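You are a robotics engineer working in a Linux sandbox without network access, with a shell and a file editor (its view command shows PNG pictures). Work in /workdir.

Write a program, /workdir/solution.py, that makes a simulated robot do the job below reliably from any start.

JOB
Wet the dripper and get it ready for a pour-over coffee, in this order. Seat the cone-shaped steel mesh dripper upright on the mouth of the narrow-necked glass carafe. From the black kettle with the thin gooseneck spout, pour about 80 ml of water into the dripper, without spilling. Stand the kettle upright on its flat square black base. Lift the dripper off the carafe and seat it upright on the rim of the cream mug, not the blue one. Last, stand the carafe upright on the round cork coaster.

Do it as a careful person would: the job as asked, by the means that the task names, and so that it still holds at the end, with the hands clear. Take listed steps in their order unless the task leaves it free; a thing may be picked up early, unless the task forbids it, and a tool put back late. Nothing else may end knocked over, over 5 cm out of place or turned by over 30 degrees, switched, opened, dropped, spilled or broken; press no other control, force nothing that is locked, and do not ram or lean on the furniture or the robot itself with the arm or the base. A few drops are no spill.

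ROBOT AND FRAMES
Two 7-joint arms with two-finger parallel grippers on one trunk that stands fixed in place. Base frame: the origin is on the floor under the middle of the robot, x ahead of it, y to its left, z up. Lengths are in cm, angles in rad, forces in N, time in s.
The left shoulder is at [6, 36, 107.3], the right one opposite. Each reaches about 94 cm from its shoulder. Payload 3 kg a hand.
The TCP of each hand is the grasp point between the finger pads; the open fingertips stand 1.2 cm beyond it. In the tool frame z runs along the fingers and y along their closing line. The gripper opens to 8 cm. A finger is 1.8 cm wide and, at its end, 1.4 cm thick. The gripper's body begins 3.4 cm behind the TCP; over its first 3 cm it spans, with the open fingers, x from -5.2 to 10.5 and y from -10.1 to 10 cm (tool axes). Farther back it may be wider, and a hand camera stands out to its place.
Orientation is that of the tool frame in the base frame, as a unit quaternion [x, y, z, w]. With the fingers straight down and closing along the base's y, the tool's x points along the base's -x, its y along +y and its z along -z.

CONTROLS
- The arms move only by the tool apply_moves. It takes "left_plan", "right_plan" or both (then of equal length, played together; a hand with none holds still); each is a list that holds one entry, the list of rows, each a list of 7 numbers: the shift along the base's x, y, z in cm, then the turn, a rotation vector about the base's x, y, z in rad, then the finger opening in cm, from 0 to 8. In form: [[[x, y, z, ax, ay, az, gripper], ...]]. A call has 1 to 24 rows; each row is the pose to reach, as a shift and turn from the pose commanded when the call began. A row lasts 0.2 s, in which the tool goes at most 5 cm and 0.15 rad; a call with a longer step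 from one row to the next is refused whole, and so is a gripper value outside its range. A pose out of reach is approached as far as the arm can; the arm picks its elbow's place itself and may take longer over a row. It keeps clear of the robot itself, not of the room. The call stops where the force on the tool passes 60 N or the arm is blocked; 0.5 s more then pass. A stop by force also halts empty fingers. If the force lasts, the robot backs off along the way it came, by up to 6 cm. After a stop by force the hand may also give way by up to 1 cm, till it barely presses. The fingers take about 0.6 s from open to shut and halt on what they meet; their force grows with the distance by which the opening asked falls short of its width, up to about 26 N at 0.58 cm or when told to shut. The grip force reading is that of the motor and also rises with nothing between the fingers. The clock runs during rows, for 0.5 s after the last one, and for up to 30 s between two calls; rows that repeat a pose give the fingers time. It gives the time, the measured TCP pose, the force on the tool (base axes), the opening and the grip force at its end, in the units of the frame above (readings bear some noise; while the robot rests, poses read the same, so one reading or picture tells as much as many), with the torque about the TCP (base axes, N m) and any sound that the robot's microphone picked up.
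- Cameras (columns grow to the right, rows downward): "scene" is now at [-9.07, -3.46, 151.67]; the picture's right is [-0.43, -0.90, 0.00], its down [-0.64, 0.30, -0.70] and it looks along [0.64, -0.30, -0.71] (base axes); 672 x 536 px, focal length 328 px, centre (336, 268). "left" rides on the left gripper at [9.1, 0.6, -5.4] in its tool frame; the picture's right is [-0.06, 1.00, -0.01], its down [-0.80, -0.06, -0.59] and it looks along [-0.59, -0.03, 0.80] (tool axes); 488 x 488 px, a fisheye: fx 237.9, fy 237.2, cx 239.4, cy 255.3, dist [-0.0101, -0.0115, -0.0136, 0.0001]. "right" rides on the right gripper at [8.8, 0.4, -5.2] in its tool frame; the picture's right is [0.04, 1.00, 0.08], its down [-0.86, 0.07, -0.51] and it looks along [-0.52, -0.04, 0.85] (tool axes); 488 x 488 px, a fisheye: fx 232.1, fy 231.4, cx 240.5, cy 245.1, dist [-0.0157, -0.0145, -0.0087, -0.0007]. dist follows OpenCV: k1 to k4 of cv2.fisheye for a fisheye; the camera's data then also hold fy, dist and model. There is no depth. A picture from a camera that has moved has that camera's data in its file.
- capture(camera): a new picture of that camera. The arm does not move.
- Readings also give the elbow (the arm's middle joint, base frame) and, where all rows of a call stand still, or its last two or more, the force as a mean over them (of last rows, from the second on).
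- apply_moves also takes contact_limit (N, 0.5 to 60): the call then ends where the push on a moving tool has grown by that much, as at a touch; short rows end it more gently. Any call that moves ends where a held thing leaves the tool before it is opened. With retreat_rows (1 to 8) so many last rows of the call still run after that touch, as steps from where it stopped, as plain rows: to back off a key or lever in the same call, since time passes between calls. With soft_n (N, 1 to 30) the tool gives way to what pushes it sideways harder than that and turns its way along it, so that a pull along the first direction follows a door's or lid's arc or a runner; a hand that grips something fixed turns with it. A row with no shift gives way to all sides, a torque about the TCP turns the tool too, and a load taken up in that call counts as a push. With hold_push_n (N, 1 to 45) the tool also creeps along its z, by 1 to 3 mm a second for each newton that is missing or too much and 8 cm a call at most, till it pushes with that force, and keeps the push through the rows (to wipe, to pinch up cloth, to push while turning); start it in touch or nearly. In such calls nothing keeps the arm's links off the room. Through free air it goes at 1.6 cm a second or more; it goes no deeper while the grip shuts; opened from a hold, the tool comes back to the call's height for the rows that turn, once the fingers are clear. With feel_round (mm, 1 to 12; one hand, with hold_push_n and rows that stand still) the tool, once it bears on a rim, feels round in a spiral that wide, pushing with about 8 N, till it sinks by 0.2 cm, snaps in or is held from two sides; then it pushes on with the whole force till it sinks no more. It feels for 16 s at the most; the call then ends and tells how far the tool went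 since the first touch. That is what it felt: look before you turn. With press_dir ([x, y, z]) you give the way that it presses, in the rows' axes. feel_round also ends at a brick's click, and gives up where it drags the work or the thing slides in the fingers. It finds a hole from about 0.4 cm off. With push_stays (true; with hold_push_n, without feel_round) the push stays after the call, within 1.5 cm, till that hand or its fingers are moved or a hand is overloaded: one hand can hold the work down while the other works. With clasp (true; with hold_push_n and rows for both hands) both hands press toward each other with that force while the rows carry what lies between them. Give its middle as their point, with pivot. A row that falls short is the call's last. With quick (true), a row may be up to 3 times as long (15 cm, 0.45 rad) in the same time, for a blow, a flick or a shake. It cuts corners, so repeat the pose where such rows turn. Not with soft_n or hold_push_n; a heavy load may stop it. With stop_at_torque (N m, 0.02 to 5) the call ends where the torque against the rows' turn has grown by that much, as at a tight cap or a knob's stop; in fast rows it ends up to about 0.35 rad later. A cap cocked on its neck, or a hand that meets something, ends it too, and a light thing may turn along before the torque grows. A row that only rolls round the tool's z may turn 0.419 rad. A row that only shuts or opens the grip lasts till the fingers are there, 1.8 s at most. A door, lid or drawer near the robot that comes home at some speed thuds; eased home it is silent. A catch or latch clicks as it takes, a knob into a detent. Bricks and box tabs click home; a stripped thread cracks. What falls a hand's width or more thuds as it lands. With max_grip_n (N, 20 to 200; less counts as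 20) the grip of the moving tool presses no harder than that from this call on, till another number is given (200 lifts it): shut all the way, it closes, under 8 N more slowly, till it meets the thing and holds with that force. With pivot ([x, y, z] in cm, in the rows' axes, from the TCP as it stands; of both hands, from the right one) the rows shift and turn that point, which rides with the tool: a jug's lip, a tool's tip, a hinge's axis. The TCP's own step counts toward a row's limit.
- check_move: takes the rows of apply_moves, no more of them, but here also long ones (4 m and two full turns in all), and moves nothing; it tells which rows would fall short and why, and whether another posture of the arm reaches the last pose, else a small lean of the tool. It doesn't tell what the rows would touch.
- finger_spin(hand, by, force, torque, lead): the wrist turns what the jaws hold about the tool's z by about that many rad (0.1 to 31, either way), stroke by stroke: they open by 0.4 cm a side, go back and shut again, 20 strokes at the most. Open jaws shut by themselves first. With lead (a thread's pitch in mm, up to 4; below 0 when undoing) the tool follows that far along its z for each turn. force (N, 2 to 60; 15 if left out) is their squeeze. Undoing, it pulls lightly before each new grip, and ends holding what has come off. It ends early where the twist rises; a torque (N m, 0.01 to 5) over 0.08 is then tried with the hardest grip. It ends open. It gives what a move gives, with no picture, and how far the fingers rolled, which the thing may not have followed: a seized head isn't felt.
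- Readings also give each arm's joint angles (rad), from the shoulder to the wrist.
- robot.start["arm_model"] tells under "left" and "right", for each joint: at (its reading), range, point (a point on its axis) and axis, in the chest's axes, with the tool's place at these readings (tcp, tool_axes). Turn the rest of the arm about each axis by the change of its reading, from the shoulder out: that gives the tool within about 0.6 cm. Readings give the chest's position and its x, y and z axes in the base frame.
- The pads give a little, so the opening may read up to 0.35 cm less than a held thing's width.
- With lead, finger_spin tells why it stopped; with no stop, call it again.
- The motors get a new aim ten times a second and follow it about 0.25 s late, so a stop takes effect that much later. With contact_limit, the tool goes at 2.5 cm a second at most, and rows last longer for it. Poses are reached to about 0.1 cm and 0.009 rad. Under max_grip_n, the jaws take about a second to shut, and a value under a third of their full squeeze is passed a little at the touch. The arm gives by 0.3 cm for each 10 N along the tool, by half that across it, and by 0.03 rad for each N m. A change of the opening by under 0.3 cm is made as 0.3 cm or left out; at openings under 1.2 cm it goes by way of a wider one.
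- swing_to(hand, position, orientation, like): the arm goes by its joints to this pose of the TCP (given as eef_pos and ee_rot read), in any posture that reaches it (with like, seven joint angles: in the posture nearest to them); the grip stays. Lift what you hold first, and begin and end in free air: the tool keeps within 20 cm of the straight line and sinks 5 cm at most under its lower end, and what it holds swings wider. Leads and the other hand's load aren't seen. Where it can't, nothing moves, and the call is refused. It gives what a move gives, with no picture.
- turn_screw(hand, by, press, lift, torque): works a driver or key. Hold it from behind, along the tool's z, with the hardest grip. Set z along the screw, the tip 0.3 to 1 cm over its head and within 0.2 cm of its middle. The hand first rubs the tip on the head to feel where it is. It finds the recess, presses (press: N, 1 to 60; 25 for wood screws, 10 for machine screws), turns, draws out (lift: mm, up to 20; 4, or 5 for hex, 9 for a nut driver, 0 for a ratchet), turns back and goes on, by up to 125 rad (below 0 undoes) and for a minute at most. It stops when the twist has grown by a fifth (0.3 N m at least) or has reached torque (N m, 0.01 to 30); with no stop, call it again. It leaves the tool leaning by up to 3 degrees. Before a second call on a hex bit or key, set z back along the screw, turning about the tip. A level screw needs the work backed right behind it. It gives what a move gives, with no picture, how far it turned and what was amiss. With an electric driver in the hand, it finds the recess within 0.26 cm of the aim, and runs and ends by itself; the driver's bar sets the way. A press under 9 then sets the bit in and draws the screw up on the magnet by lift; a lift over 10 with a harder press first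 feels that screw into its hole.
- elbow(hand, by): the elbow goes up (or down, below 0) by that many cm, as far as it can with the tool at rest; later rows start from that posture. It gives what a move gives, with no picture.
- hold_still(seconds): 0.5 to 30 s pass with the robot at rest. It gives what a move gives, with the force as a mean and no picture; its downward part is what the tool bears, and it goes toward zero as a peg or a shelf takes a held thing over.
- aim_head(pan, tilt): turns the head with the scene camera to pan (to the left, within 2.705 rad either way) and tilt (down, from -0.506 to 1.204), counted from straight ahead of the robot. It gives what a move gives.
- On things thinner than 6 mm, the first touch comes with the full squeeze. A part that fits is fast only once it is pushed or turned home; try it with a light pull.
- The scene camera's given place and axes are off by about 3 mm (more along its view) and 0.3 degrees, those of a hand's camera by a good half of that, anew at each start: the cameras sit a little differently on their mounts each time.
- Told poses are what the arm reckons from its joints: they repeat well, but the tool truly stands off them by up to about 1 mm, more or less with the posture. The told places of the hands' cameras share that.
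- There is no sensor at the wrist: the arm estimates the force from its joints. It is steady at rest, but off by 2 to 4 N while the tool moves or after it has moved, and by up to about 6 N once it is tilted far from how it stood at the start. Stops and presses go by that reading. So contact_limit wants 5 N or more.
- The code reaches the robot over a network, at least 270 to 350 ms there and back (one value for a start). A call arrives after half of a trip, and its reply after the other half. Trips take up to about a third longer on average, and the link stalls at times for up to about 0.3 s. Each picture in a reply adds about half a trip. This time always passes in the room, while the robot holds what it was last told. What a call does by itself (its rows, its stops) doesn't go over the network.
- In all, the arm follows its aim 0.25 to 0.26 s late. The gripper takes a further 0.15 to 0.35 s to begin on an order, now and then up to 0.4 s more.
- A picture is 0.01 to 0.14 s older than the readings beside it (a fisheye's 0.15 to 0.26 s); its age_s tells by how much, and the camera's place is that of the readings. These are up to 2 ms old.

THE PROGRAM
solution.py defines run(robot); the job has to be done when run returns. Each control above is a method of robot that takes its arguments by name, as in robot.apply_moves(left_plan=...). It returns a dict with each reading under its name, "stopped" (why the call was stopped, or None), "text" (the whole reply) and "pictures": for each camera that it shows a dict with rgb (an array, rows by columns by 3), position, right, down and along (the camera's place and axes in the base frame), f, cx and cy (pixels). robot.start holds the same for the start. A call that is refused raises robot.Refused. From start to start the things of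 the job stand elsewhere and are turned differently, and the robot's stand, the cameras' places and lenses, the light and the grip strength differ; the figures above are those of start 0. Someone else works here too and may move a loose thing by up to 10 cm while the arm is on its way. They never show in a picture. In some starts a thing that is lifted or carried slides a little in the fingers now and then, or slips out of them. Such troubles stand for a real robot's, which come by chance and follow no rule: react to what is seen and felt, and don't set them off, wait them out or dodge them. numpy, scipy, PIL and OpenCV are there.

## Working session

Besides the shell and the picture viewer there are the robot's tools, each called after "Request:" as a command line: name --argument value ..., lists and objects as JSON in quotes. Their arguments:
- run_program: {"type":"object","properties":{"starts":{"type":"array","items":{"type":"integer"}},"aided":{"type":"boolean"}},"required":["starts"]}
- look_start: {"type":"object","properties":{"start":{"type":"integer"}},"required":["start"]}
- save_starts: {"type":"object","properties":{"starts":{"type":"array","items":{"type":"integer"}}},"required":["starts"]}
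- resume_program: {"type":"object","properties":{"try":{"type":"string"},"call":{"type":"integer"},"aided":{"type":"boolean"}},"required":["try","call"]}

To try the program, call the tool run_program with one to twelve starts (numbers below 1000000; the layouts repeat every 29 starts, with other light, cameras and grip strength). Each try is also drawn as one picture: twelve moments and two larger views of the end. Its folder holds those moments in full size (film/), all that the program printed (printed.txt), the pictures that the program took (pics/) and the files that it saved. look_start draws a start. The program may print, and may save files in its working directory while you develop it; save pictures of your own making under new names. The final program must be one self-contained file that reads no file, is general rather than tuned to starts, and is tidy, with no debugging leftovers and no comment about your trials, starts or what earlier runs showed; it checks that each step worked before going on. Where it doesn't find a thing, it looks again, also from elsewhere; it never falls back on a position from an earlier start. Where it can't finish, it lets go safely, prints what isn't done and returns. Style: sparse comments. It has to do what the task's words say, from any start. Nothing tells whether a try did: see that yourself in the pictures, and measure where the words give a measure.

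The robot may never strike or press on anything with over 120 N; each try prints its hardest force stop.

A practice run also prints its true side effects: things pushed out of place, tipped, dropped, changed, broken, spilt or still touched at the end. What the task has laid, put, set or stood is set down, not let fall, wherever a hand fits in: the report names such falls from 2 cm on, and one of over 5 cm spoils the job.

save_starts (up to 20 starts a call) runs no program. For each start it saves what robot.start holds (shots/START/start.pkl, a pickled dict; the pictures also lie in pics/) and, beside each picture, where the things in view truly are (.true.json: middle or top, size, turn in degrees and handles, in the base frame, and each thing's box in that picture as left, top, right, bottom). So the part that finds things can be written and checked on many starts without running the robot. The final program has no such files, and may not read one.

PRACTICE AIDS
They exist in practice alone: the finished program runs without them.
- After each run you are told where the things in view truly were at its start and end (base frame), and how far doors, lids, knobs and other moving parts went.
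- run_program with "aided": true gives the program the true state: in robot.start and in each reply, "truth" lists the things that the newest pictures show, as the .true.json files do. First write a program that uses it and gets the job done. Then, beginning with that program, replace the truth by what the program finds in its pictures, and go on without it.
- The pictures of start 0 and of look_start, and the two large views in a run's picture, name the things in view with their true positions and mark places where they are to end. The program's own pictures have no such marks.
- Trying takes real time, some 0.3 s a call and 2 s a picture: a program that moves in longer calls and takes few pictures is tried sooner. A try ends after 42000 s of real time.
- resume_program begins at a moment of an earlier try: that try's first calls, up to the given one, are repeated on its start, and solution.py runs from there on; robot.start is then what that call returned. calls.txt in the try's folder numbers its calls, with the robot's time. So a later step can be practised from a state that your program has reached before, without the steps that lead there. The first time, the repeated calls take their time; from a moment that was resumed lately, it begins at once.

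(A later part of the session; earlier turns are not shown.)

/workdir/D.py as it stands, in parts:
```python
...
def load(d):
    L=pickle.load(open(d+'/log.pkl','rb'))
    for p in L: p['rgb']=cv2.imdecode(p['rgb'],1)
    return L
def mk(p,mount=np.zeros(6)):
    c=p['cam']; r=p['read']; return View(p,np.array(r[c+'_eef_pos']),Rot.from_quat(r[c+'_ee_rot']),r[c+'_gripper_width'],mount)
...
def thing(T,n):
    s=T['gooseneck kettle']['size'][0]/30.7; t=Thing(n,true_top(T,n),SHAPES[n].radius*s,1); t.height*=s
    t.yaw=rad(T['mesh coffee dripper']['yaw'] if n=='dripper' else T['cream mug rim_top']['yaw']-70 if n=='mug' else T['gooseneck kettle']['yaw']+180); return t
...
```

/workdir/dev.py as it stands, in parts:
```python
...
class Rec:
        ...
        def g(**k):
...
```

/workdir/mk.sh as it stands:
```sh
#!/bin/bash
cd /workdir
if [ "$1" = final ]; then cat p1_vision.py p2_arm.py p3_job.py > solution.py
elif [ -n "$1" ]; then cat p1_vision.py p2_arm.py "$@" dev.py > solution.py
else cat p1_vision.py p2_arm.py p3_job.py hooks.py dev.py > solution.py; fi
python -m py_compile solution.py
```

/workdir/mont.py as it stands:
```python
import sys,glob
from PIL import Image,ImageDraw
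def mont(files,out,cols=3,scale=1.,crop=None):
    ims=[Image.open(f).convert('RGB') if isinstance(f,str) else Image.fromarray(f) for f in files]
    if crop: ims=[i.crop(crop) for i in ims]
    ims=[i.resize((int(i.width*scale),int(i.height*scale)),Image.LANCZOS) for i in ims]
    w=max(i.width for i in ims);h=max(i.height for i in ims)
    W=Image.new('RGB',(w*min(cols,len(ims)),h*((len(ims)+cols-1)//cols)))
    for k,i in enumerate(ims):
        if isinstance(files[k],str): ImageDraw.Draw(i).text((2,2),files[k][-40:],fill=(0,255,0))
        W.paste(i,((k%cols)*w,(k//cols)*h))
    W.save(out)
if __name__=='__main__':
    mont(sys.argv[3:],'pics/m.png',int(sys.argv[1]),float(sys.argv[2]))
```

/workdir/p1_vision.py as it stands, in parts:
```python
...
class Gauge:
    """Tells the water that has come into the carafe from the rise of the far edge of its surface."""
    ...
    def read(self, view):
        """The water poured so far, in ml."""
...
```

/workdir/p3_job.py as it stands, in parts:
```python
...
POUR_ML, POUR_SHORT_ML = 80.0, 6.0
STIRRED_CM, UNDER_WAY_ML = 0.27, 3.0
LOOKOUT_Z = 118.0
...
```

```bash
cd /workdir && cat > t9.py <<'EOF'
exec(open('D.py').read())
L=load('runs/012_start23'); P=[p for p in L if p['n'] in(87,88,89)]
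car=thing(P[0]['T'],'carafe'); g=Gauge([mk(p) for p in P],car,0); print(g.area,g.start,car.scale)
g.heights
M=load('runs/013_start23'); C=pickle.load(open('runs/013_start23/calls.pkl','rb'))
for p in M:
    r=p['read']; print('%.1f'%r['t'],'%.1f'%g.read(mk(p)),r.get('right_mean force'),r['right_wrist_force'],r['right_torque'])
print()
C=pickle.load(open('runs/012_start23/calls.pkl','rb'))
for n,r in C:
    if 120<n<173: print(n,r['t'],r.get('right_mean force'),r['right_wrist_force'],r['right_torque'])
EOF
python t9.py
```

```text
45.187450291679504 1.7819529979663964 [0.99 0.99]
198.7 1.0 None [-1.3, -1.0, -9.4] [-0.13, -0.2, 0.02]
201.8 33.1 [-0.46, 0.28, -8.84] [-0.5, 0.2, -8.7] [-0.23, -0.18, -0.08]
203.7 50.1 [-0.42, 0.25, -8.59] [-0.4, 0.2, -8.5] [-0.22, -0.18, -0.08]
205.6 74.4 [-0.43, 0.24, -8.36] [-0.4, 0.2, -8.4] [-0.21, -0.17, -0.08]
207.4 100.2 [-0.45, 0.24, -8.14] [-0.6, 0.2, -8.1] [-0.2, -0.19, -0.08]
209.3 119.2 [-0.45, 0.23, -7.91] [-0.5, 0.2, -7.9] [-0.2, -0.17, -0.09]
211.2 137.2 [-0.47, 0.27, -7.71] [-0.5, 0.3, -7.6] [-0.2, -0.2, -0.09]
213.1 152.1 [-0.46, 0.3, -7.53] [-0.4, 0.2, -7.4] [-0.18, -0.2, -0.08]
215.0 179.3 [-0.44, 0.31, -7.37] [-0.5, 0.3, -7.4] [-0.19, -0.22, -0.08]
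216.9 188.7 [-0.43, 0.28, -7.27] [-0.5, 0.2, -7.2] [-0.18, -0.2, -0.08]
218.8 206.1 [-0.45, 0.3, -7.19] [-0.5, 0.3, -7.2] [-0.19, -0.2, -0.08]
220.7 212.5 [-0.47, 0.21, -7.08] [-0.5, 0.2, -7.1] [-0.19, -0.21, -0.08]
222.6 222.9 [-0.49, 0.18, -7.05] [-0.5, 0.2, -7.0] [-0.19, -0.21, -0.08]
224.5 229.2 [-0.5, 0.15, -7.01] [-0.4, 0.3, -6.9] [-0.18, -0.19, -0.08]
226.5 231.5 [-0.54, 0.15, -6.97] [-0.5, 0.2, -7.0] [-0.18, -0.22, -0.07]
228.3 220.4 [-0.55, 0.16, -7.02] [-0.6, 0.1, -7.0] [-0.18, -0.23, -0.07]
230.2 218.1 [-0.56, 0.2, -7.01] [-0.5, 0.2, -6.9] [-0.18, -0.21, -0.07]
232.1 217.1 [-0.54, 0.19, -7.02] [-0.6, 0.2, -7.0] [-0.18, -0.22, -0.08]
234.0 217.9 [-0.52, 0.25, -7.05] [-0.5, 0.3, -7.0] [-0.2, -0.21, -0.08]
235.9 218.3 [-0.51, 0.26, -7.03] [-0.6, 0.3, -7.0] [-0.19, -0.23, -0.08]
237.8 217.3 [-0.53, 0.28, -7.05] [-0.5, 0.3, -7.1] [-0.19, -0.22, -0.07]
243.2 217.5 [-0.46, 0.3, -7.08] [-0.4, 0.3, -7.2] [-0.19, -0.21, -0.08]
248.5 218.4 [-0.49, 0.28, -7.09] [-0.5, 0.2, -7.0] [-0.17, -0.22, -0.07]
253.9 217.9 [-0.46, 0.29, -7.11] [-0.5, 0.3, -7.1] [-0.17, -0.23, -0.06]
259.3 217.6 [-0.42, 0.28, -7.05] [-0.4, 0.3, -7.0] [-0.17, -0.21, -0.06]
264.7 218.0 [-0.44, 0.29, -7.05] [-0.4, 0.3, -7.1] [-0.18, -0.21, -0.06]
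270.1 217.7 [-0.43, 0.3, -7.12] [-0.4, 0.3, -7.2] [-0.16, -0.21, -0.06]

122 190.4 None [-0.9, 0.3, -10.1] [-0.48, -0.07, 0.03]
124 192.1 None [0.0, -2.1, -10.6] [-0.13, -0.02, -0.03]
126 193.7 None [-0.9, 0.3, -9.4] [-0.38, -0.23, 0.05]
128 195.4 None [-0.8, -0.7, -8.6] [-0.28, -0.2, 0.08]
130 197.0 None [-1.1, -2.3, -9.6] [-0.05, 0.03, 0.0]
132 198.7 None [-1.3, -1.0, -9.4] [-0.13, -0.2, 0.02]
134 200.3 None [-0.7, 0.4, -9.3] [-0.28, -0.2, 0.01]
157 215.2 None [-0.1, 0.5, -10.7] [-0.31, -0.24, -0.08]
165 221.1 None [1.1, -0.1, -7.5] [-0.27, 0.11, 0.14]
166 223.8 [1.15, 0.47, -8.58] [1.1, 0.4, -8.7] [-0.47, 0.14, 0.09]
168 227.2 [1.11, 0.41, -8.64] [1.1, 0.5, -8.6] [-0.48, 0.13, 0.09]
170 230.6 [1.09, 0.45, -8.68] [1.1, 0.5, -8.7] [-0.48, 0.11, 0.09]
172 233.0 None [0.7, 0.5, -9.3] [-0.68, 0.06, -0.02]
```

```bash
cd /workdir && sed -i 's/^STIRRED_CM, UNDER_WAY_ML = 0.27, 3.0/STIRRED_CM, UNDER_WAY_ML = 0.27, 9.0/' p3_job.py && ./mk.sh && cat > sumr.sh <<'EOF'
#!/bin/bash
for d in $(ls -d runs/$1_* | sort -t t -k3 -n); do echo "== $d $(tail -1 $d/log.txt | cut -d' ' -f1,2)"; grep -E "POURED|TROUBLE|NOT AS|sound" $d/log.txt | cut -c1-170; grep -E "SEAT" $d/log.txt | grep -v inf | awk '{printf "%s:%s ", substr($5,1,3), $6} END {print ""}'; grep -vE "^Poured|^Done" $d/printed.txt | cut -c1-200; done
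EOF
chmod +x sumr.sh
```

```text
(no output)
```

Request:
run_program --starts '[100,101,102,103,104,105,106,107,108,109,110,111]' --aided true

```text
start 100: the program ran to its end; ended at 423 s after 262 calls; force stops 0; side effects: none; picture: runs/014_start100/film.png
truly, at the start (base frame, cm): mesh coffee dripper middle [41.2, 1.6, 80.8], turned -80.0 degrees; carafe mouth top [49.4, -35.0, 94.5], turned -106.0 degrees; gooseneck kettle middle [54.6, -63.6, 84.5], turned -148.0 degrees; kettle base top [77.9, -65.4, 79.8], turned -91.0 degrees; cream mug rim top [48.2, -20.6, 86.9], turned -34.0 degrees; glass carafe middle [49.4, -35.0, 85.9], turned -106.0 degrees; coaster top [35.4, -26.7, 77.8], turned -80.0 degrees; press lever middle [66.0, -11.9, 102.2], turned to -0.0 degrees (shut 0.0, open 110.0); press piston middle [70.3, -5.8, 94.6], slid to -0.0 (shut -0.1, open 8.7); brew cylinder middle [70.0, -6.2, 93.3], turned -125.0 degrees; filter basket middle [69.7, -3.6, 89.0], turned 106.0 degrees; lever espresso press middle [67.6, -9.7, 91.1], turned -126.0 degrees; mug middle [47.7, -22.4, 82.0], turned -104.0 degrees; kettle lid middle [53.4, -64.3, 92.9], turned -148.0 degrees; cut glass bowl middle [67.6, -6.7, 81.1], turned -91.0 degrees; mug middle [63.6, 14.3, 82.0], turned -131.0 degrees
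truly, at the end (base frame, cm): mesh coffee dripper middle [47.1, -19.4, 90.5], turned 130.0 degrees; carafe mouth top [35.4, -26.9, 95.1], turned -126.0 degrees; gooseneck kettle middle [79.0, -65.7, 87.0], turned 174.0 degrees; kettle base top [77.9, -65.4, 79.8], turned -91.0 degrees; cream mug rim top [48.2, -20.6, 86.9], turned -34.0 degrees; glass carafe middle [35.4, -26.9, 86.5], turned -126.0 degrees; coaster top [35.4, -26.7, 77.8], turned -80.0 degrees; mug middle [47.7, -22.4, 82.0], turned -104.0 degrees; press lever middle [66.0, -11.9, 102.2], turned to -0.0 degrees (shut 0.0, open 110.0); coaster middle [35.4, -26.7, 77.5], turned -80.0 degrees; press piston middle [70.3, -5.8, 94.6], slid to -0.0 (shut -0.1, open 8.7); brew cylinder middle [70.0, -6.2, 93.3], turned -125.0 degrees; filter basket middle [69.7, -3.6, 89.0], turned 106.0 degrees; cream pot lid middle [56.2, -46.0, 81.1], turned -100.0 degrees; cream pot middle [56.2, -46.0, 79.2], turned -100.0 degrees; long spoon middle [40.0, -46.2, 77.9], turned -51.0 degrees
truly, parts that move: press lever turns from 0 (shut) to 110 (open) degrees: -0 at the start, -0 to -0 on the way, -0 at the end; press piston slides from -1 (shut) to 87 (open) mm: -0 at the start, -0 to -0 on the way, -0 at the end; mill crank turns from 0 (shut) to 360 (open) degrees: -0 at the start, -0 to -0 on the way, -0 at the end; kettle switch turns from 0 (shut) to 14 (open) degrees: 0 at the start, 0 to 0 on the way, 0 at the end; temperature dial turns from 0 (shut) to 240 (open) degrees: 180 at the start, 180 to 180 on the way, 180 at the end; grinder knob turns from 0 (shut) to 60 (open) degrees: 0 at the start, 0 to 0 on the way, 0 at the end; zip slider slides from 0 (shut) to 236 (open) mm: 0 at the start, 0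 to 0 on the way, 0 at the end
Trying to seat the dripper on the carafe: the dripper is no longer where it was.
Poured about 75 ml.
Done.

start 101: the program ran to its end; ended at 140 s after 62 calls; force stops 0; side effects: none; picture: runs/014_start101/film.png
truly, at the start (base frame, cm): mesh coffee dripper middle [40.5, -4.6, 81.2], turned -110.0 degrees; carafe mouth top [55.5, -31.5, 95.0], turned -77.0 degrees; gooseneck kettle middle [66.8, -56.8, 84.9], turned -135.0 degrees; kettle base top [88.4, -57.2, 80.1], turned -84.0 degrees; cream mug rim top [52.8, -17.2, 87.3], turned -20.0 degrees; glass carafe middle [55.5, -31.5, 86.3], turned -77.0 degrees; coaster top [40.8, -21.7, 78.1], turned -97.0 degrees; press lever middle [69.3, -4.3, 102.8], turned to -0.0 degrees (shut 0.0, open 110.0); mug middle [52.8, -19.1, 82.4], turned -90.0 degrees; coaster middle [40.8, -21.7, 77.8], turned -97.0 degrees; coffee leveller middle [47.6, -55.0, 79.9], turned -84.0 degrees; coffee tamper middle [50.0, -50.1, 80.1], turned -84.0 degrees; press piston middle [70.7, 3.0, 95.1], slid to -0.0 (shut -0.1, open 8.8); tamping mat middle [48.4, -48.9, 77.7], turned -94.0 degrees; kettle lid middle [65.7, -57.8, 93.4], turned -135.0 degrees; long spoon middle [48.0, -42.9, 78.2], turned -44.0 degrees
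truly, at the end (base frame, cm): mesh coffee dripper middle [40.5, -4.6, 81.2], turned -110.0 degrees; carafe mouth top [55.5, -31.5, 95.0], turned -77.0 degrees; gooseneck kettle middle [66.8, -56.8, 84.9], turned -135.0 degrees; kettle base top [88.4, -57.2, 80.1], turned -84.0 degrees; cream mug rim top [52.8, -17.2, 87.3], turned -20.0 degrees; glass carafe middle [55.5, -31.5, 86.3], turned -77.0 degrees; coaster top [40.8, -21.7, 78.1], turned -97.0 degrees; press lever middle [69.3, -4.3, 102.8], turned to -0.0 degrees (shut 0.0, open 110.0); mug middle [52.8, -19.1, 82.4], turned -90.0 degrees; coaster middle [40.8, -21.7, 77.8], turned -97.0 degrees; press piston middle [70.7, 3.0, 95.1], slid to -0.0 (shut -0.1, open 8.8); brew cylinder middle [70.6, 2.6, 93.8], turned -101.0 degrees
truly, parts that move: press lever turns from 0 (shut) to 110 (open) degrees: -0 at the start, -0 to -0 on the way, -0 at the end; press piston slides from -1 (shut) to 88 (open) mm: -0 at the start, -0 to -0 on the way, -0 at the end; temperature dial turns from 0 (shut) to 240 (open) degrees: 180 at the start, 180 to 180 on the way, 180 at the end; grinder knob turns from 0 (shut) to 60 (open) degrees: 0 at the start, 0 to 0 on the way, 0 at the end
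Trying to seat the dripper on the carafe: the dripper is no longer where it was.
Trying to seat the dripper on the carafe: the dripper is no longer where it was.
Trying to seat the dripper on the carafe: the dripper is no longer where it was.
Trying to seat the dripper on the carafe: the dripper is no longer where it was.
Not done: seat the dripper on the carafe; pour the water; stand the kettle on its base; seat the dripper on the cream mug; stand the carafe on the coaster; see that everything still stands.

start 102: the program ran to its end; ended at 153 s after 69 calls; force stops 0; side effects: dripper is still touched; dripper was dropped, not set down; picture: runs/014_start102/film.png
truly, at the start (base frame, cm): mesh coffee dripper middle [44.2, -11.5, 76.8], turned -113.0 degrees; carafe mouth top [44.9, -41.8, 89.9], turned -99.0 degrees; gooseneck kettle middle [49.3, -68.0, 80.3], turned -150.0 degrees; kettle base top [70.8, -72.7, 75.8], turned -97.0 degrees; cream mug rim top [46.1, -28.8, 82.5], turned -39.0 degrees; glass carafe middle [44.9, -41.8, 81.6], turned -99.0 degrees; coaster top [36.4, -32.5, 73.9], turned 172.0 degrees; press lever middle [63.5, -21.8, 97.2], turned to -0.0 degrees (shut 0.0, open 110.0); kettle lid middle [48.1, -68.7, 88.4], turned -150.0 degrees; press piston middle [67.5, -16.0, 89.9], slid to -0.0 (shut -0.1, open 8.3); brew cylinder middle [67.3, -16.3, 88.7], turned -124.0 degrees; coffee tamper middle [37.1, -58.4, 75.7], turned -97.0 degrees; coffee leveller middle [33.6, -62.7, 75.4], turned -97.0 degrees; filter basket middle [66.9, -13.8, 84.6], turned 107.0 degrees; long spoon middle [36.6, -50.8, 73.9], turned -57.0 degrees; tamping mat middle [35.7, -56.7, 73.5], turned -107.0 degrees
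truly, at the end (base frame, cm): mesh coffee dripper middle [40.2, -9.6, 76.8], turned -135.0 degrees; carafe mouth top [44.9, -41.8, 89.9], turned -99.0 degrees; gooseneck kettle middle [49.3, -68.0, 80.3], turned -150.0 degrees; kettle base top [70.8, -72.7, 75.8], turned -97.0 degrees; cream mug rim top [46.1, -28.8, 82.5], turned -39.0 degrees; glass carafe middle [44.9, -41.8, 81.6], turned -99.0 degrees; coaster top [36.4, -32.5, 73.9], turned 172.0 degrees; mug middle [45.5, -30.5, 77.9], turned -109.0 degrees; coaster middle [36.4, -32.5, 73.6], turned 172.0 degrees; cut glass bowl middle [66.6, -15.9, 77.1], turned -97.0 degrees; filter basket middle [66.9, -13.8, 84.6], turned 107.0 degrees; brew cylinder middle [67.3, -16.3, 88.7], turned -124.0 degrees; rubber cup pad middle [67.1, -16.6, 74.1], turned -125.0 degrees; press piston middle [67.5, -16.0, 89.9], slid to -0.0 (shut -0.1, open 8.3); lever espresso press middle [65.0, -19.7, 86.6], turned -125.0 degrees; press lever middle [63.5, -21.8, 97.2], turned to -0.0 degrees (shut 0.0, open 110.0)
truly, parts that move: press lever turns from 0 (shut) to 110 (open) degrees: -0 at the start, -0 to -0 on the way, -0 at the end; press piston slides from -1 (shut) to 83 (open) mm: -0 at the start, -0 to -0 on the way, -0 at the end; mill crank turns from 0 (shut) to 360 (open) degrees: -0 at the start, -0 to -0 on the way, -0 at the end; kitchen scale tare button slides from 0 (shut) to 2 (open) mm: -0 at the start, -0 to -0 on the way, -0 at the end; case lid turns from 0 (shut) to 105 (open) degrees: -0 at the start, -0 to -0 on the way, -0 at the end; zip slider slides from 0 (shut) to 225 (open) mm: 0 at the start, 0 to 0 on the way, 0 at the end; kettle switch turns from 0 (shut) to 14 (open) degrees: 0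 at the start, 0 to 0 on the way, 0 at the end; temperature dial turns from 0 (shut) to 240 (open) degrees: 180 at the start, 180 to 180 on the way, 180 at the end
Trying to seat the dripper on the carafe: the dripper is no longer where it was.
Trying to seat the dripper on the carafe: the dripper is no longer where it was.
Trying to seat the dripper on the carafe: the dripper met something on its way down.
Trying to let go: the right hand could not get to [ 40. -12.  80.] (out of reach).
Trying to seat the dripper on the carafe: the right hand could not get to [ 41. -12. 106.] (out of reach).
Trying to let go: the right hand could not get to [ 40. -12.  82.] (out of reach).
Not done: seat the dripper on the carafe; pour the water; stand the kettle on its base; seat the dripper on the cream mug; stand the carafe on the coaster; see that everything still stands.

start 103: the program ran to its end; ended at 506 s after 306 calls; force stops 0; side effects: none; picture: runs/014_start103/film.png
truly, at the start (base frame, cm): mesh coffee dripper middle [42.5, 9.8, 78.4], turned 2.0 degrees; carafe mouth top [51.2, -40.9, 91.8], turned -107.0 degrees; gooseneck kettle middle [58.4, -66.3, 82.0], turned -143.0 degrees; kettle base top [81.1, -69.9, 77.3], turned -92.0 degrees; cream mug rim top [55.1, -26.1, 84.3], turned -13.0 degrees; glass carafe middle [51.2, -40.9, 83.4], turned -107.0 degrees; coaster top [40.4, -18.7, 75.4], turned -172.0 degrees; press lever middle [69.0, -18.3, 99.4], turned to -0.0 degrees (shut 0.0, open 110.0); kettle lid middle [57.3, -67.1, 90.3], turned -143.0 degrees; press piston middle [72.6, -12.0, 91.9], slid to -0.0 (shut -0.1, open 8.6); coaster middle [40.4, -18.7, 75.1], turned -172.0 degrees; brew cylinder middle [72.4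, -12.3, 90.6], turned -119.0 degrees; filter basket middle [71.7, -9.8, 86.4], turned 112.0 degrees; mug middle [55.3, -28.0, 79.6], turned -83.0 degrees; coffee tamper middle [45.2, -58.1, 77.3], turned -92.0 degrees; coffee leveller middle [42.0, -63.1, 77.1], turned -92.0 degrees
truly, at the end (base frame, cm): mesh coffee dripper middle [55.3, -24.5, 87.9], turned 78.0 degrees; carafe mouth top [40.4, -18.8, 92.4], turned -108.0 degrees; gooseneck kettle middle [82.6, -70.3, 84.5], turned 170.0 degrees; kettle base top [81.1, -69.9, 77.3], turned -92.0 degrees; cream mug rim top [55.1, -26.2, 84.3], turned -14.0 degrees; glass carafe middle [40.4, -18.8, 84.0], turned -108.0 degrees; press lever middle [69.0, -18.3, 99.4], turned to -0.0 degrees (shut 0.0, open 110.0); coaster middle [40.4, -18.7, 75.1], turned -172.0 degrees; press piston middle [72.6, -12.0, 91.9], slid to -0.0 (shut -0.1, open 8.6); mug middle [55.3, -28.0, 79.6], turned -84.0 degrees; brew cylinder middle [72.4, -12.3, 90.6], turned -119.0 degrees; filter basket middle [71.7, -9.8, 86.4], turned 112.0 degrees; lever espresso press middle [70.3, -16.1, 88.5], turned -120.0 degrees; cut glass bowl middle [71.6, -12.0, 78.7], turned -92.0 degrees; rubber cup pad middle [72.2, -12.7, 75.6], turned -120.0 degrees
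truly, parts that move: press lever turns from 0 (shut) to 110 (open) degrees: -0 at the start, -0 to -0 on the way, -0 at the end; press piston slides from -1 (shut) to 86 (open) mm: -0 at the start, -0 to -0 on the way, -0 at the end; mill crank turns from 0 (shut) to 360 (open) degrees: -0 at the start, -0 to -0 on the way, -0 at the end; zip slider slides from 0 (shut) to 232 (open) mm: 0 at the start, 0 to 0 on the way, 0 at the end; temperature dial turns from 0 (shut) to 240 (open) degrees: 180 at the start, 180 to 180 on the way, 180 at the end; kettle switch turns from 0 (shut) to 14 (open) degrees: 0 at the start, 0 to 0 on the way, 0 at the end; kitchen scale tare button slides from 0 (shut) to 2 (open) mm: -0 at the start, -0 to -0 on the way, -0 at the end; grinder knob turns from 0 (shut) to 60 (open) degrees: 0 at the start, 0 to 0 on the way, 0 at the end
Trying to seat the dripper on the carafe: the dripper is no longer where it was.
Poured about 80 ml.
Done.

start 104: the program ran to its end; ended at 387 s after 248 calls; force stops 0; side effects: none; picture: runs/014_start104/film.png
truly, at the start (base frame, cm): mesh coffee dripper middle [41.0, 6.8, 78.7], turned -53.0 degrees; carafe mouth top [55.4, -32.2, 92.2], turned -86.0 degrees; gooseneck kettle middle [64.5, -59.4, 82.3], turned -136.0 degrees; kettle base top [87.7, -58.6, 77.7], turned -84.0 degrees; cream mug rim top [55.3, -19.1, 84.7], turned -27.0 degrees; glass carafe middle [55.4, -32.2, 83.7], turned -86.0 degrees; coaster top [41.7, -19.6, 75.8], turned -106.0 degrees; press lever middle [68.8, -9.2, 99.8], turned to -0.0 degrees (shut 0.0, open 110.0); press piston middle [71.4, -2.4, 92.3], slid to -0.0 (shut -0.1, open 8.6); brew cylinder middle [71.3, -2.8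, 91.0], turned -111.0 degrees; filter basket middle [70.3, -0.4, 86.8], turned 120.0 degrees; kettle lid middle [63.5, -60.4, 90.7], turned -136.0 degrees; lever espresso press middle [69.8, -6.7, 88.9], turned -112.0 degrees; coffee tamper middle [50.6, -51.9, 77.7], turned -84.0 degrees; coffee leveller middle [48.0, -57.1, 77.3], turned -84.0 degrees; tamping mat middle [48.8, -50.6, 75.3], turned -94.0 degrees
truly, at the end (base frame, cm): mesh coffee dripper middle [55.8, -17.7, 88.3], turned 64.0 degrees; carafe mouth top [41.7, -19.7, 92.8], turned -116.0 degrees; gooseneck kettle middle [88.9, -58.3, 84.8], turned 177.0 degrees; cream mug rim top [55.3, -19.1, 84.7], turned -27.0 degrees; glass carafe middle [41.7, -19.7, 84.3], turned -116.0 degrees; coaster top [41.7, -19.6, 75.8], turned -106.0 degrees; press lever middle [68.8, -9.2, 99.8], turned to -0.0 degrees (shut 0.0, open 110.0); mug middle [55.1, -20.9, 79.9], turned -97.0 degrees; coaster middle [41.7, -19.6, 75.5], turned -106.0 degrees; press piston middle [71.4, -2.4, 92.3], slid to -0.0 (shut -0.1, open 8.6); brew cylinder middle [71.3, -2.8, 91.0], turned -111.0 degrees; filter basket middle [70.3, -0.4, 86.8], turned 120.0 degrees; lever espresso press middle [69.8, -6.7, 88.9], turned -112.0 degrees; cut glass bowl middle [70.5, -2.5, 79.2], turned -84.0 degrees; rubber cup pad middle [71.2, -3.1, 76.0], turned -112.0 degrees
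truly, parts that move: press lever turns from 0 (shut) to 110 (open) degrees: -0 at the start, -0 to -0 on the way, -0 at the end; press piston slides from -1 (shut) to 86 (open) mm: -0 at the start, -0 to -0 on the way, -0 at the end; mill crank turns from 0 (shut) to 360 (open) degrees: -0 at the start, -0 to -0 on the way, -0 at the end; zip slider slides from 0 (shut) to 232 (open) mm: 0 at the start, 0 to 0 on the way, 0 at the end; temperature dial turns from 0 (shut) to 240 (open) degrees: 180 at the start, 180 to 180 on the way, 180 at the end; grinder knob turns from 0 (shut) to 60 (open) degrees: 0 at the start, 0 to 0 on the way, 0 at the end; kitchen scale tare button slides from 0 (shut) to 2 (open) mm: -0 at the start, -0 to -0 on the way, -0 at the end; kettle switch turns from 0 (shut) to 14 (open) degrees: 0 at the start, 0 to 0 on the way, 0 at the end
Poured about 80 ml.
Done.

start 105: the program ran to its end; ended at 390 s after 248 calls; force stops 0; side effects: none; picture: runs/014_start105/film.png
truly, at the start (base frame, cm): mesh coffee dripper middle [38.5, 4.0, 80.5], turned 33.0 degrees; carafe mouth top [48.5, -36.3, 94.2], turned -76.0 degrees; gooseneck kettle middle [56.0, -62.0, 84.2], turned -142.0 degrees; kettle base top [78.6, -65.1, 79.4], turned -91.0 degrees; cream mug rim top [47.7, -20.4, 86.5], turned -15.0 degrees; glass carafe middle [48.5, -36.3, 85.6], turned -76.0 degrees; coaster top [37.0, -21.2, 77.5], turned -172.0 degrees; press lever middle [66.1, -12.8, 101.9], turned to -0.0 degrees (shut 0.0, open 110.0); kettle lid middle [54.9, -62.9, 92.6], turned -142.0 degrees; coffee tamper middle [42.1, -53.6, 79.4], turned -91.0 degrees; press piston middle [69.7, -6.3, 94.3], slid to -0.0 (shut -0.1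, open 8.7); coffee leveller middle [38.8, -58.3, 79.1], turned -91.0 degrees; long spoon middle [40.8, -45.6, 77.6], turned -51.0 degrees; tamping mat middle [40.4, -51.9, 77.0], turned -102.0 degrees; brew cylinder middle [69.5, -6.7, 92.9], turned -119.0 degrees; filter basket middle [68.8, -4.1, 88.7], turned 112.0 degrees
truly, at the end (base frame, cm): mesh coffee dripper middle [48.0, -18.7, 90.2], turned 84.0 degrees; carafe mouth top [36.8, -21.3, 94.8], turned -87.0 degrees; gooseneck kettle middle [80.4, -65.3, 86.7], turned 174.0 degrees; kettle base top [78.6, -65.1, 79.4], turned -91.0 degrees; cream mug rim top [47.7, -20.3, 86.5], turned -15.0 degrees; glass carafe middle [36.8, -21.3, 86.2], turned -87.0 degrees; coaster top [37.0, -21.2, 77.5], turned -172.0 degrees; press lever middle [66.1, -12.8, 101.9], turned to -0.0 degrees (shut 0.0, open 110.0); mug middle [47.9, -22.2, 81.7], turned -85.0 degrees; coaster middle [37.0, -21.2, 77.2], turned -172.0 degrees; press piston middle [69.7, -6.3, 94.3], slid to -0.0 (shut -0.1, open 8.7); brew cylinder middle [69.5, -6.7, 92.9], turned -119.0 degrees; filter basket middle [68.8, -4.1, 88.7], turned 112.0 degrees; lever espresso press middle [67.4, -10.5, 90.8], turned -120.0 degrees
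truly, parts that move: press lever turns from 0 (shut) to 110 (open) degrees: -0 at the start, -0 to -0 on the way, -0 at the end; press piston slides from -1 (shut) to 87 (open) mm: -0 at the start, -0 to -0 on the way, -0 at the end; mill crank turns from 0 (shut) to 360 (open) degrees: -0 at the start, -0 to -0 on the way, -0 at the end; zip slider slides from 0 (shut) to 236 (open) mm: 0 at the start, 0 to 0 on the way, 0 at the end; temperature dial turns from 0 (shut) to 240 (open) degrees: 180 at the start, 180 to 180 on the way, 180 at the end; kettle switch turns from 0 (shut) to 14 (open) degrees: 0 at the start, 0 to 0 on the way, 0 at the end; grinder knob turns from 0 (shut) to 60 (open) degrees: 0 at the start, 0 to 0 on the way, 0 at the end
Poured about 78 ml.
Done.

start 106: the program ran to its end; ended at 824 s after 457 calls; force stops 0; side effects: none; picture: runs/014_start106/film.png
truly, at the start (base frame, cm): mesh coffee dripper middle [45.3, 0.6, 76.5], turned -142.0 degrees; carafe mouth top [55.2, -38.7, 89.6], turned -71.0 degrees; gooseneck kettle middle [63.2, -63.5, 80.0], turned -147.0 degrees; kettle base top [84.9, -65.2, 75.5], turned -89.0 degrees; cream mug rim top [54.5, -23.6, 82.3], turned -14.0 degrees; glass carafe middle [55.2, -38.7, 81.4], turned -71.0 degrees; coaster top [44.2, -21.4, 73.6], turned -168.0 degrees; press lever middle [71.2, -15.6, 97.0], turned to -0.0 degrees (shut 0.0, open 110.0); press piston middle [74.4, -9.3, 89.7], slid to -0.0 (shut -0.1, open 8.4); brew cylinder middle [74.2, -9.6, 88.4], turned -117.0 degrees; filter basket middle [73.5, -7.2, 84.4], turned 114.0 degrees; lever espresso press middle [72.4, -13.3, 86.4], turned -118.0 degrees; mug middle [69.1, 10.7, 77.7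], turned -129.0 degrees; cut glass bowl middle [73.5, -9.3, 76.8], turned -89.0 degrees; mug middle [54.7, -25.4, 77.7], turned -84.0 degrees; coaster middle [44.2, -21.4, 73.4], turned -168.0 degrees
truly, at the end (base frame, cm): mesh coffee dripper middle [53.9, -22.2, 85.8], turned 120.0 degrees; carafe mouth top [44.5, -21.3, 90.2], turned -101.0 degrees; gooseneck kettle middle [86.3, -65.2, 82.5], turned 174.0 degrees; cream mug rim top [54.5, -23.6, 82.3], turned -14.0 degrees; glass carafe middle [44.5, -21.3, 82.0], turned -101.0 degrees; press lever middle [71.2, -15.6, 97.0], turned to -0.0 degrees (shut 0.0, open 110.0); mug middle [54.7, -25.4, 77.7], turned -84.0 degrees; press piston middle [74.4, -9.3, 89.7], slid to -0.0 (shut -0.1, open 8.4); coaster middle [44.2, -21.4, 73.4], turned -168.0 degrees; brew cylinder middle [74.2, -9.6, 88.4], turned -117.0 degrees; filter basket middle [73.5, -7.2, 84.4], turned 114.0 degrees; lever espresso press middle [72.4, -13.3, 86.4], turned -118.0 degrees; cut glass bowl middle [73.5, -9.3, 76.8], turned -89.0 degrees; rubber cup pad middle [74.1, -10.0, 73.9], turned -118.0 degrees
truly, parts that move: press lever turns from 0 (shut) to 110 (open) degrees: -0 at the start, -0 to -0 on the way, -0 at the end; press piston slides from -1 (shut) to 84 (open) mm: -0 at the start, -0 to -0 on the way, -0 at the end; mill crank turns from 0 (shut) to 360 (open) degrees: -0 at the start, -0 to -0 on the way, -0 at the end; zip slider slides from 0 (shut) to 226 (open) mm: 0 at the start, 0 to 0 on the way, 0 at the end; temperature dial turns from 0 (shut) to 240 (open) degrees: 180 at the start, 180 to 180 on the way, 180 at the end; grinder knob turns from 0 (shut) to 60 (open) degrees: 0 at the start, 0 to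 0 on the way, 0 at the end; kettle switch turns from 0 (shut) to 14 (open) degrees: 0 at the start, 0 to 0 on the way, 0 at the end; case lid turns from 0 (shut) to 105 (open) degrees: -0 at the start, -0 to -0 on the way, -0 at the end
Poured about 78 ml.
Done.

start 107: the program ran to its end; ended at 251 s after 138 calls; force stops 0; side effects: none; picture: runs/014_start107/film.png
truly, at the start (base frame, cm): mesh coffee dripper middle [42.9, 7.9, 80.9], turned -132.0 degrees; carafe mouth top [49.3, -42.6, 94.6], turned -79.0 degrees; gooseneck kettle middle [56.2, -69.9, 84.5], turned -164.0 degrees; kettle base top [77.4, -74.3, 79.8], turned -96.0 degrees; cream mug rim top [53.0, -28.8, 86.9], turned -16.0 degrees; glass carafe middle [49.3, -42.6, 86.0], turned -79.0 degrees; coaster top [37.6, -29.8, 77.9], turned -4.0 degrees; press lever middle [69.2, -20.8, 102.4], turned to -0.0 degrees (shut 0.0, open 110.0); press piston middle [73.3, -14.7, 94.7], slid to -0.0 (shut -0.1, open 8.8); coffee tamper middle [41.7, -60.0, 79.6], turned -96.0 degrees; coffee leveller middle [38.2, -63.9, 79.6], turned -96.0 degrees; kettle lid middle [54.8, -70.3, 93.1], turned -164.0 degrees; brew cylinder middle [73.1, -15.0, 93.4], turned -124.0 degrees; tamping mat middle [40.3, -57.9, 77.4], turned -106.0 degrees; long spoon middle [42.1, -51.3, 77.9], turned -67.0 degrees; filter basket middle [72.6, -12.4, 89.1], turned 108.0 degrees
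truly, at the end (base frame, cm): mesh coffee dripper middle [42.9, 7.9, 80.9], turned -132.0 degrees; carafe mouth top [49.3, -42.6, 94.6], turned -79.0 degrees; gooseneck kettle middle [56.2, -69.9, 84.5], turned -164.0 degrees; kettle base top [77.4, -74.3, 79.8], turned -96.0 degrees; cream mug rim top [53.0, -28.8, 86.9], turned -16.0 degrees; glass carafe middle [49.3, -42.6, 86.0], turned -79.0 degrees; coaster top [37.6, -29.8, 77.9], turned -4.0 degrees; kettle lid middle [54.8, -70.3, 93.1], turned -164.0 degrees; cream pot lid middle [57.7, -49.5, 81.1], turned -110.0 degrees; cream pot middle [57.7, -49.5, 79.3], turned -110.0 degrees; temperature dial middle [68.5, -76.1, 80.4], turned to 180.0 degrees (shut 0.0, open 240.0); steel dosing cup middle [70.2, -45.6, 81.4], turned -128.0 degrees; coffee tamper middle [41.7, -60.0, 79.6], turned -96.0 degrees; long spoon middle [42.1, -51.3, 77.9], turned -67.0 degrees; coffee leveller middle [38.2, -63.9, 79.6], turned -96.0 degrees; zip slider middle [81.4, -57.0, 81.8], slid to 0.0 (shut 0.0, open 23.7)
truly, parts that move: press lever turns from 0 (shut) to 110 (open) degrees: -0 at the start, -0 to -0 on the way, -0 at the end; press piston slides from -1 (shut) to 88 (open) mm: -0 at the start, -0 to -0 on the way, -0 at the end; kitchen scale tare button slides from 0 (shut) to 2 (open) mm: -0 at the start, -0 to -0 on the way, -0 at the end; temperature dial turns from 0 (shut) to 240 (open) degrees: 180 at the start, 180 to 180 on the way, 180 at the end; zip slider slides from 0 (shut) to 237 (open) mm: 0 at the start, 0 to 0 on the way, 0 at the end; kettle switch turns from 0 (shut) to 14 (open) degrees: 0 at the start, 0 to 0 on the way, 0 at the end
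Trying to find the things: the mug is not to be seen.
Trying to find the things: the mug is not to be seen.
Trying to find the things: the mug is not to be seen.
Trying to find the things: the mug is not to be seen.
Not done: find the things; seat the dripper on the carafe; pour the water; stand the kettle on its base; seat the dripper on the cream mug; stand the carafe on the coaster; see that everything still stands.

start 108: the program ran to its end; ended at 144 s after 63 calls; force stops 0; side effects: none; picture: runs/014_start108/film.png
truly, at the start (base frame, cm): mesh coffee dripper middle [44.8, -5.0, 75.7], turned -101.0 degrees; carafe mouth top [52.8, -31.9, 88.8], turned -86.0 degrees; gooseneck kettle middle [62.7, -57.2, 79.2], turned -134.0 degrees; kettle base top [85.3, -56.9, 74.7], turned -84.0 degrees; cream mug rim top [50.5, -19.1, 81.5], turned -14.0 degrees; glass carafe middle [52.8, -31.9, 80.6], turned -86.0 degrees; coaster top [40.2, -25.5, 72.8], turned -84.0 degrees; kettle lid middle [61.7, -58.2, 87.3], turned -134.0 degrees; press lever middle [66.7, -7.3, 96.2], turned to -0.0 degrees (shut 0.0, open 110.0); coffee tamper middle [49.1, -50.8, 74.6], turned -84.0 degrees; coffee leveller middle [46.6, -55.6, 74.3], turned -84.0 degrees; tamping mat middle [47.3, -49.3, 72.4], turned -94.0 degrees; long spoon middle [47.4, -41.2, 72.9], turned -42.0 degrees; cream pot lid middle [63.7, -41.6, 76.0], turned -108.0 degrees; used tissue middle [43.7, -65.1, 73.1], its own corners [[50.3, -64.8, 72.6], [43.0, -60.4, 73.1], [37.2, -65.1, 72.3], [44.1, -69.4, 73.5]], 70% lying open; cream pot middle [63.7, -41.6, 74.2], turned -108.0 degrees
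truly, at the end (base frame, cm): mesh coffee dripper middle [44.8, -5.0, 75.7], turned -101.0 degrees; carafe mouth top [52.8, -31.9, 88.8], turned -86.0 degrees; gooseneck kettle middle [62.7, -57.2, 79.2], turned -134.0 degrees; kettle base top [85.3, -56.9, 74.7], turned -84.0 degrees; cream mug rim top [50.5, -19.1, 81.5], turned -14.0 degrees; glass carafe middle [52.8, -31.9, 80.6], turned -86.0 degrees; coaster top [40.2, -25.5, 72.8], turned -84.0 degrees; press lever middle [66.7, -7.3, 96.2], turned to -0.0 degrees (shut 0.0, open 110.0); mug middle [50.7, -20.9, 76.9], turned -84.0 degrees; press piston middle [69.2, -0.6, 88.9], slid to -0.0 (shut -0.1, open 8.4); brew cylinder middle [69.1, -1.0, 87.6], turned -110.0 degrees; filter basket middle [68.1, 1.3, 83.6], turned 121.0 degrees; coaster middle [40.2, -25.5, 72.5], turned -84.0 degrees; lever espresso press middle [67.7, -4.9, 85.6], turned -111.0 degrees
truly, parts that move: press lever turns from 0 (shut) to 110 (open) degrees: -0 at the start, -0 to -0 on the way, -0 at the end; press piston slides from -1 (shut) to 84 (open) mm: -0 at the start, -0 to -0 on the way, -0 at the end; mill crank turns from 0 (shut) to 360 (open) degrees: -0 at the start, -0 to -0 on the way, -0 at the end; zip slider slides from 0 (shut) to 226 (open) mm: 0 at the start, 0 to 0 on the way, 0 at the end; grinder knob turns from 0 (shut) to 60 (open) degrees: 0 at the start, 0 to 0 on the way, 0 at the end; temperature dial turns from 0 (shut) to 240 (open) degrees: 180 at the start, 180 to 180 on the way, 180 at the end
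Trying to seat the dripper on the carafe: the dripper is no longer where it was.
Trying to seat the dripper on the carafe: the dripper is no longer where it was.
Trying to seat the dripper on the carafe: the dripper is no longer where it was.
Trying to seat the dripper on the carafe: the dripper is no longer where it was.
Not done: seat the dripper on the carafe; pour the water; stand the kettle on its base; seat the dripper on the cream mug; stand the carafe on the coaster; see that everything still stands.

start 109: the program ran to its end; ended at 501 s after 253 calls; force stops 0; side effects: none; picture: runs/014_start109/film.png
truly, at the start (base frame, cm): mesh coffee dripper middle [38.7, 1.3, 77.7], turned -136.0 degrees; carafe mouth top [48.7, -33.3, 91.1], turned -81.0 degrees; gooseneck kettle middle [52.9, -60.3, 81.3], turned -145.0 degrees; kettle base top [76.0, -62.9, 76.6], turned -92.0 degrees; cream mug rim top [47.0, -18.3, 83.6], turned -17.0 degrees; glass carafe middle [48.7, -33.3, 82.6], turned -81.0 degrees; coaster top [36.8, -23.7, 74.7], turned 170.0 degrees; press lever middle [64.6, -11.2, 98.7], turned to -0.0 degrees (shut 0.0, open 110.0); press piston middle [68.2, -4.9, 91.2], slid to -0.0 (shut -0.1, open 8.6); brew cylinder middle [68.0, -5.3, 89.9], turned -120.0 degrees; kettle lid middle [51.8, -61.1, 89.6], turned -145.0 degrees; filter basket middle [67.4, -2.8, 85.7], turned 112.0 degrees; coffee tamper middle [40.3, -51.4, 76.6], turned -92.0 degrees; lever espresso press middle [65.9, -9.0, 87.8], turned -121.0 degrees; coffee leveller middle [37.0, -55.3, 76.3], turned -92.0 degrees; tamping mat middle [38.7, -49.3, 74.2], turned -103.0 degrees
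truly, at the end (base frame, cm): mesh coffee dripper middle [45.7, -33.3, 94.8], turned 170.0 degrees; carafe mouth top [48.8, -33.3, 91.1], turned -81.0 degrees; gooseneck kettle middle [52.9, -60.3, 81.3], turned -145.0 degrees; kettle base top [76.0, -62.9, 76.6], turned -92.0 degrees; cream mug rim top [47.0, -18.3, 83.6], turned -17.0 degrees; glass carafe middle [48.8, -33.3, 82.6], turned -81.0 degrees; coaster top [36.8, -23.7, 74.7], turned 170.0 degrees; kettle lid middle [51.8, -61.1, 89.6], turned -145.0 degrees; hopper lid middle [53.3, -97.5, 107.3], turned -92.0 degrees; temperature dial middle [67.4, -65.3, 77.2], turned to 180.0 degrees (shut 0.0, open 240.0); grinder knob middle [59.3, -95.2, 95.1], turned to 0.0 degrees (shut 0.0, open 60.0); jug stopper middle [73.1, -92.6, 97.1], turned 12.0 degrees; jar lid middle [40.8, -83.4, 85.8], turned -114.0 degrees; white cup lid middle [51.4, -80.9, 79.6], turned -87.0 degrees; plastic beaker middle [46.2, -72.3, 77.5], turned -92.0 degrees; tin lid middle [52.9, -80.8, 78.5], turned -87.0 degrees
truly, parts that move: press lever turns from 0 (shut) to 110 (open) degrees: -0 at the start, -0 to -0 on the way, -0 at the end; press piston slides from -1 (shut) to 86 (open) mm: -0 at the start, -0 to -0 on the way, -0 at the end; grinder knob turns from 0 (shut) to 60 (open) degrees: 0 at the start, 0 to 0 on the way, 0 at the end; mill crank turns from 0 (shut) to 360 (open) degrees: -0 at the start, -0 to -0 on the way, -0 at the end; zip slider slides from 0 (shut) to 232 (open) mm: 0 at the start, 0 to 0 on the way, 0 at the end; case lid turns from 0 (shut) to 105 (open) degrees: -0 at the start, -0 to -0 on the way, -0 at the end; kettle switch turns from 0 (shut) to 14 (open) degrees: 0 at the start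, 0 to 0 on the way, 0 at the end; temperature dial turns from 0 (shut) to 240 (open) degrees: 180 at the start, 180 to 180 on the way, 180 at the end
Trying to seat the dripper on the carafe: the dripper is no longer where it was.
Trying to seat the dripper on the carafe: the dripper is not to be seen standing upright.
Trying to seat the dripper on the carafe: the dripper is not to be seen standing upright.
Not done: seat the dripper on the carafe; pour the water; stand the kettle on its base; seat the dripper on the cream mug; stand the carafe on the coaster; see that everything still stands.

start 110: the program ran to its end; ended at 433 s after 275 calls; force stops 0; side effects: none; picture: runs/014_start110/film.png
truly, at the start (base frame, cm): mesh coffee dripper middle [42.8, 10.2, 80.8], turned -180.0 degrees; carafe mouth top [40.5, -27.8, 94.5], turned 112.0 degrees; gooseneck kettle middle [60.0, -61.4, 84.5], turned -146.0 degrees; kettle base top [82.1, -61.8, 79.7], turned -88.0 degrees; cream mug rim top [50.9, -19.1, 86.8], turned -5.0 degrees; glass carafe middle [40.5, -27.8, 85.9], turned 112.0 degrees; coaster top [37.2, -12.9, 77.8], turned 142.0 degrees; kettle lid middle [58.8, -62.2, 92.9], turned -146.0 degrees; press lever middle [66.4, -10.2, 102.2], turned to -0.0 degrees (shut 0.0, open 110.0); coffee tamper middle [44.9, -52.9, 79.6], turned -88.0 degrees; long spoon middle [43.7, -43.7, 77.8], turned -52.0 degrees; coffee leveller middle [41.9, -57.2, 79.3], turned -88.0 degrees; tamping mat middle [43.1, -50.9, 77.3], turned -98.0 degrees; coaster middle [37.2, -12.9, 77.5], turned 142.0 degrees; cream pot lid middle [60.3, -33.3, 81.1], turned -84.0 degrees; mug middle [51.4, -20.9, 82.0], turned -75.0 degrees
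truly, at the end (base frame, cm): mesh coffee dripper middle [50.1, -17.8, 90.5], turned 130.0 degrees; carafe mouth top [37.5, -12.9, 95.1], turned 117.0 degrees; gooseneck kettle middle [83.1, -61.8, 87.0], turned 178.0 degrees; kettle base top [82.0, -61.8, 79.7], turned -88.0 degrees; cream mug rim top [50.9, -19.1, 86.8], turned -5.0 degrees; glass carafe middle [37.5, -12.9, 86.5], turned 117.0 degrees; coaster top [37.2, -12.9, 77.8], turned 142.0 degrees; press lever middle [66.4, -10.2, 102.2], turned to -0.0 degrees (shut 0.0, open 110.0); coaster middle [37.2, -12.9, 77.5], turned 142.0 degrees; mug middle [51.4, -20.9, 82.0], turned -75.0 degrees; press piston middle [69.6, -3.5, 94.6], slid to -0.0 (shut -0.1, open 8.8); brew cylinder middle [69.4, -3.9, 93.3], turned -115.0 degrees; filter basket middle [68.6, -1.4, 89.0], turned 116.0 degrees; lever espresso press middle [67.6, -7.8, 91.1], turned -116.0 degrees; cut glass bowl middle [68.6, -3.6, 81.2], turned -88.0 degrees; rubber cup pad middle [69.3, -4.2, 78.0], turned -116.0 degrees
truly, parts that move: press lever turns from 0 (shut) to 110 (open) degrees: -0 at the start, -0 to -0 on the way, -0 at the end; press piston slides from -1 (shut) to 88 (open) mm: -0 at the start, -0 to -0 on the way, -0 at the end; mill crank turns from 0 (shut) to 360 (open) degrees: -0 at the start, -0 to -0 on the way, -0 at the end; zip slider slides from 0 (shut) to 236 (open) mm: 0 at the start, 0 to 0 on the way, 0 at the end; temperature dial turns from 0 (shut) to 240 (open) degrees: 180 at the start, 180 to 180 on the way, 180 at the end; grinder knob turns from 0 (shut) to 60 (open) degrees: 0 at the start, 0 to 0 on the way, 0 at the end; kitchen scale tare button slides from 0 (shut) to 2 (open) mm: -0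 at the start, -0 to -0 on the way, -0 at the end; kettle switch turns from 0 (shut) to 14 (open) degrees: 0 at the start, 0 to 0 on the way, 0 at the end
Trying to seat the dripper on the carafe: the dripper is no longer where it was.
Trying to pour the water: the kettle is no longer where it was.
Poured about 78 ml.
Done.

start 111: the program ran to its end; ended at 398 s after 248 calls; force stops 0; side effects: none; picture: runs/014_start111/film.png
truly, at the start (base frame, cm): mesh coffee dripper middle [44.9, -2.8, 80.0], turned -2.0 degrees; carafe mouth top [49.4, -43.7, 93.8], turned -102.0 degrees; gooseneck kettle middle [53.2, -71.8, 83.7], turned -152.0 degrees; kettle base top [76.1, -75.6, 78.9], turned -96.0 degrees; cream mug rim top [49.5, -29.9, 86.1], turned -29.0 degrees; glass carafe middle [49.4, -43.7, 85.1], turned -102.0 degrees; coaster top [45.7, -17.3, 77.0], turned -45.0 degrees; press lever middle [69.5, -18.6, 101.5], turned to -0.0 degrees (shut 0.0, open 110.0); kettle lid middle [51.9, -72.5, 92.2], turned -152.0 degrees; press piston middle [75.6, -14.3, 93.8], slid to -0.0 (shut -0.1, open 8.8); brew cylinder middle [75.3, -14.5, 92.5], turned -144.0 degrees; filter basket middle [75.7, -11.9, 88.2], turned 87.0 degrees; cream pot lid middle [59.0, -54.4, 80.3], turned -92.0 degrees; coaster middle [45.7, -17.3, 76.7], turned -45.0 degrees; mug middle [49.2, -31.8, 81.2], turned -99.0 degrees; mug middle [69.1, 5.4, 81.2], turned -136.0 degrees
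truly, at the end (base frame, cm): mesh coffee dripper middle [50.0, -28.5, 89.7], turned 71.0 degrees; carafe mouth top [45.8, -17.4, 94.4], turned -71.0 degrees; gooseneck kettle middle [77.1, -75.9, 86.2], turned 166.0 degrees; kettle base top [76.1, -75.6, 78.9], turned -96.0 degrees; cream mug rim top [49.5, -29.9, 86.1], turned -29.0 degrees; glass carafe middle [45.8, -17.4, 85.7], turned -71.0 degrees; coaster top [45.7, -17.3, 77.0], turned -45.0 degrees; press lever middle [69.5, -18.6, 101.5], turned to -0.0 degrees (shut 0.0, open 110.0); press piston middle [75.6, -14.3, 93.8], slid to -0.0 (shut -0.1, open 8.8); brew cylinder middle [75.3, -14.5, 92.5], turned -144.0 degrees; coaster middle [45.7, -17.3, 76.7], turned -45.0 degrees; mug middle [49.2, -31.8, 81.2], turned -99.0 degrees; filter basket middle [75.7, -11.9, 88.2], turned 87.0 degrees; cut glass bowl middle [71.2, -16.0, 80.3], turned -96.0 degrees; lever espresso press middle [71.7, -17.1, 90.4], turned -145.0 degrees; rubber cup pad middle [71.7, -16.7, 77.2], turned -125.0 degrees
truly, parts that move: press lever turns from 0 (shut) to 110 (open) degrees: -0 at the start, -0 to -0 on the way, -0 at the end; press piston slides from -1 (shut) to 88 (open) mm: -0 at the start, -0 to -0 on the way, -0 at the end; mill crank turns from 0 (shut) to 360 (open) degrees: -0 at the start, -0 to -0 on the way, -0 at the end; zip slider slides from 0 (shut) to 237 (open) mm: 0 at the start, 0 to 0 on the way, 0 at the end; temperature dial turns from 0 (shut) to 240 (open) degrees: 180 at the start, 180 to 180 on the way, 180 at the end; kettle switch turns from 0 (shut) to 14 (open) degrees: 0 at the start, 0 to 0 on the way, 0 at the end; grinder knob turns from 0 (shut) to 60 (open) degrees: 0 at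 the start, 0 to 0 on the way, 0 at the end
Poured about 83 ml.
Done.
```

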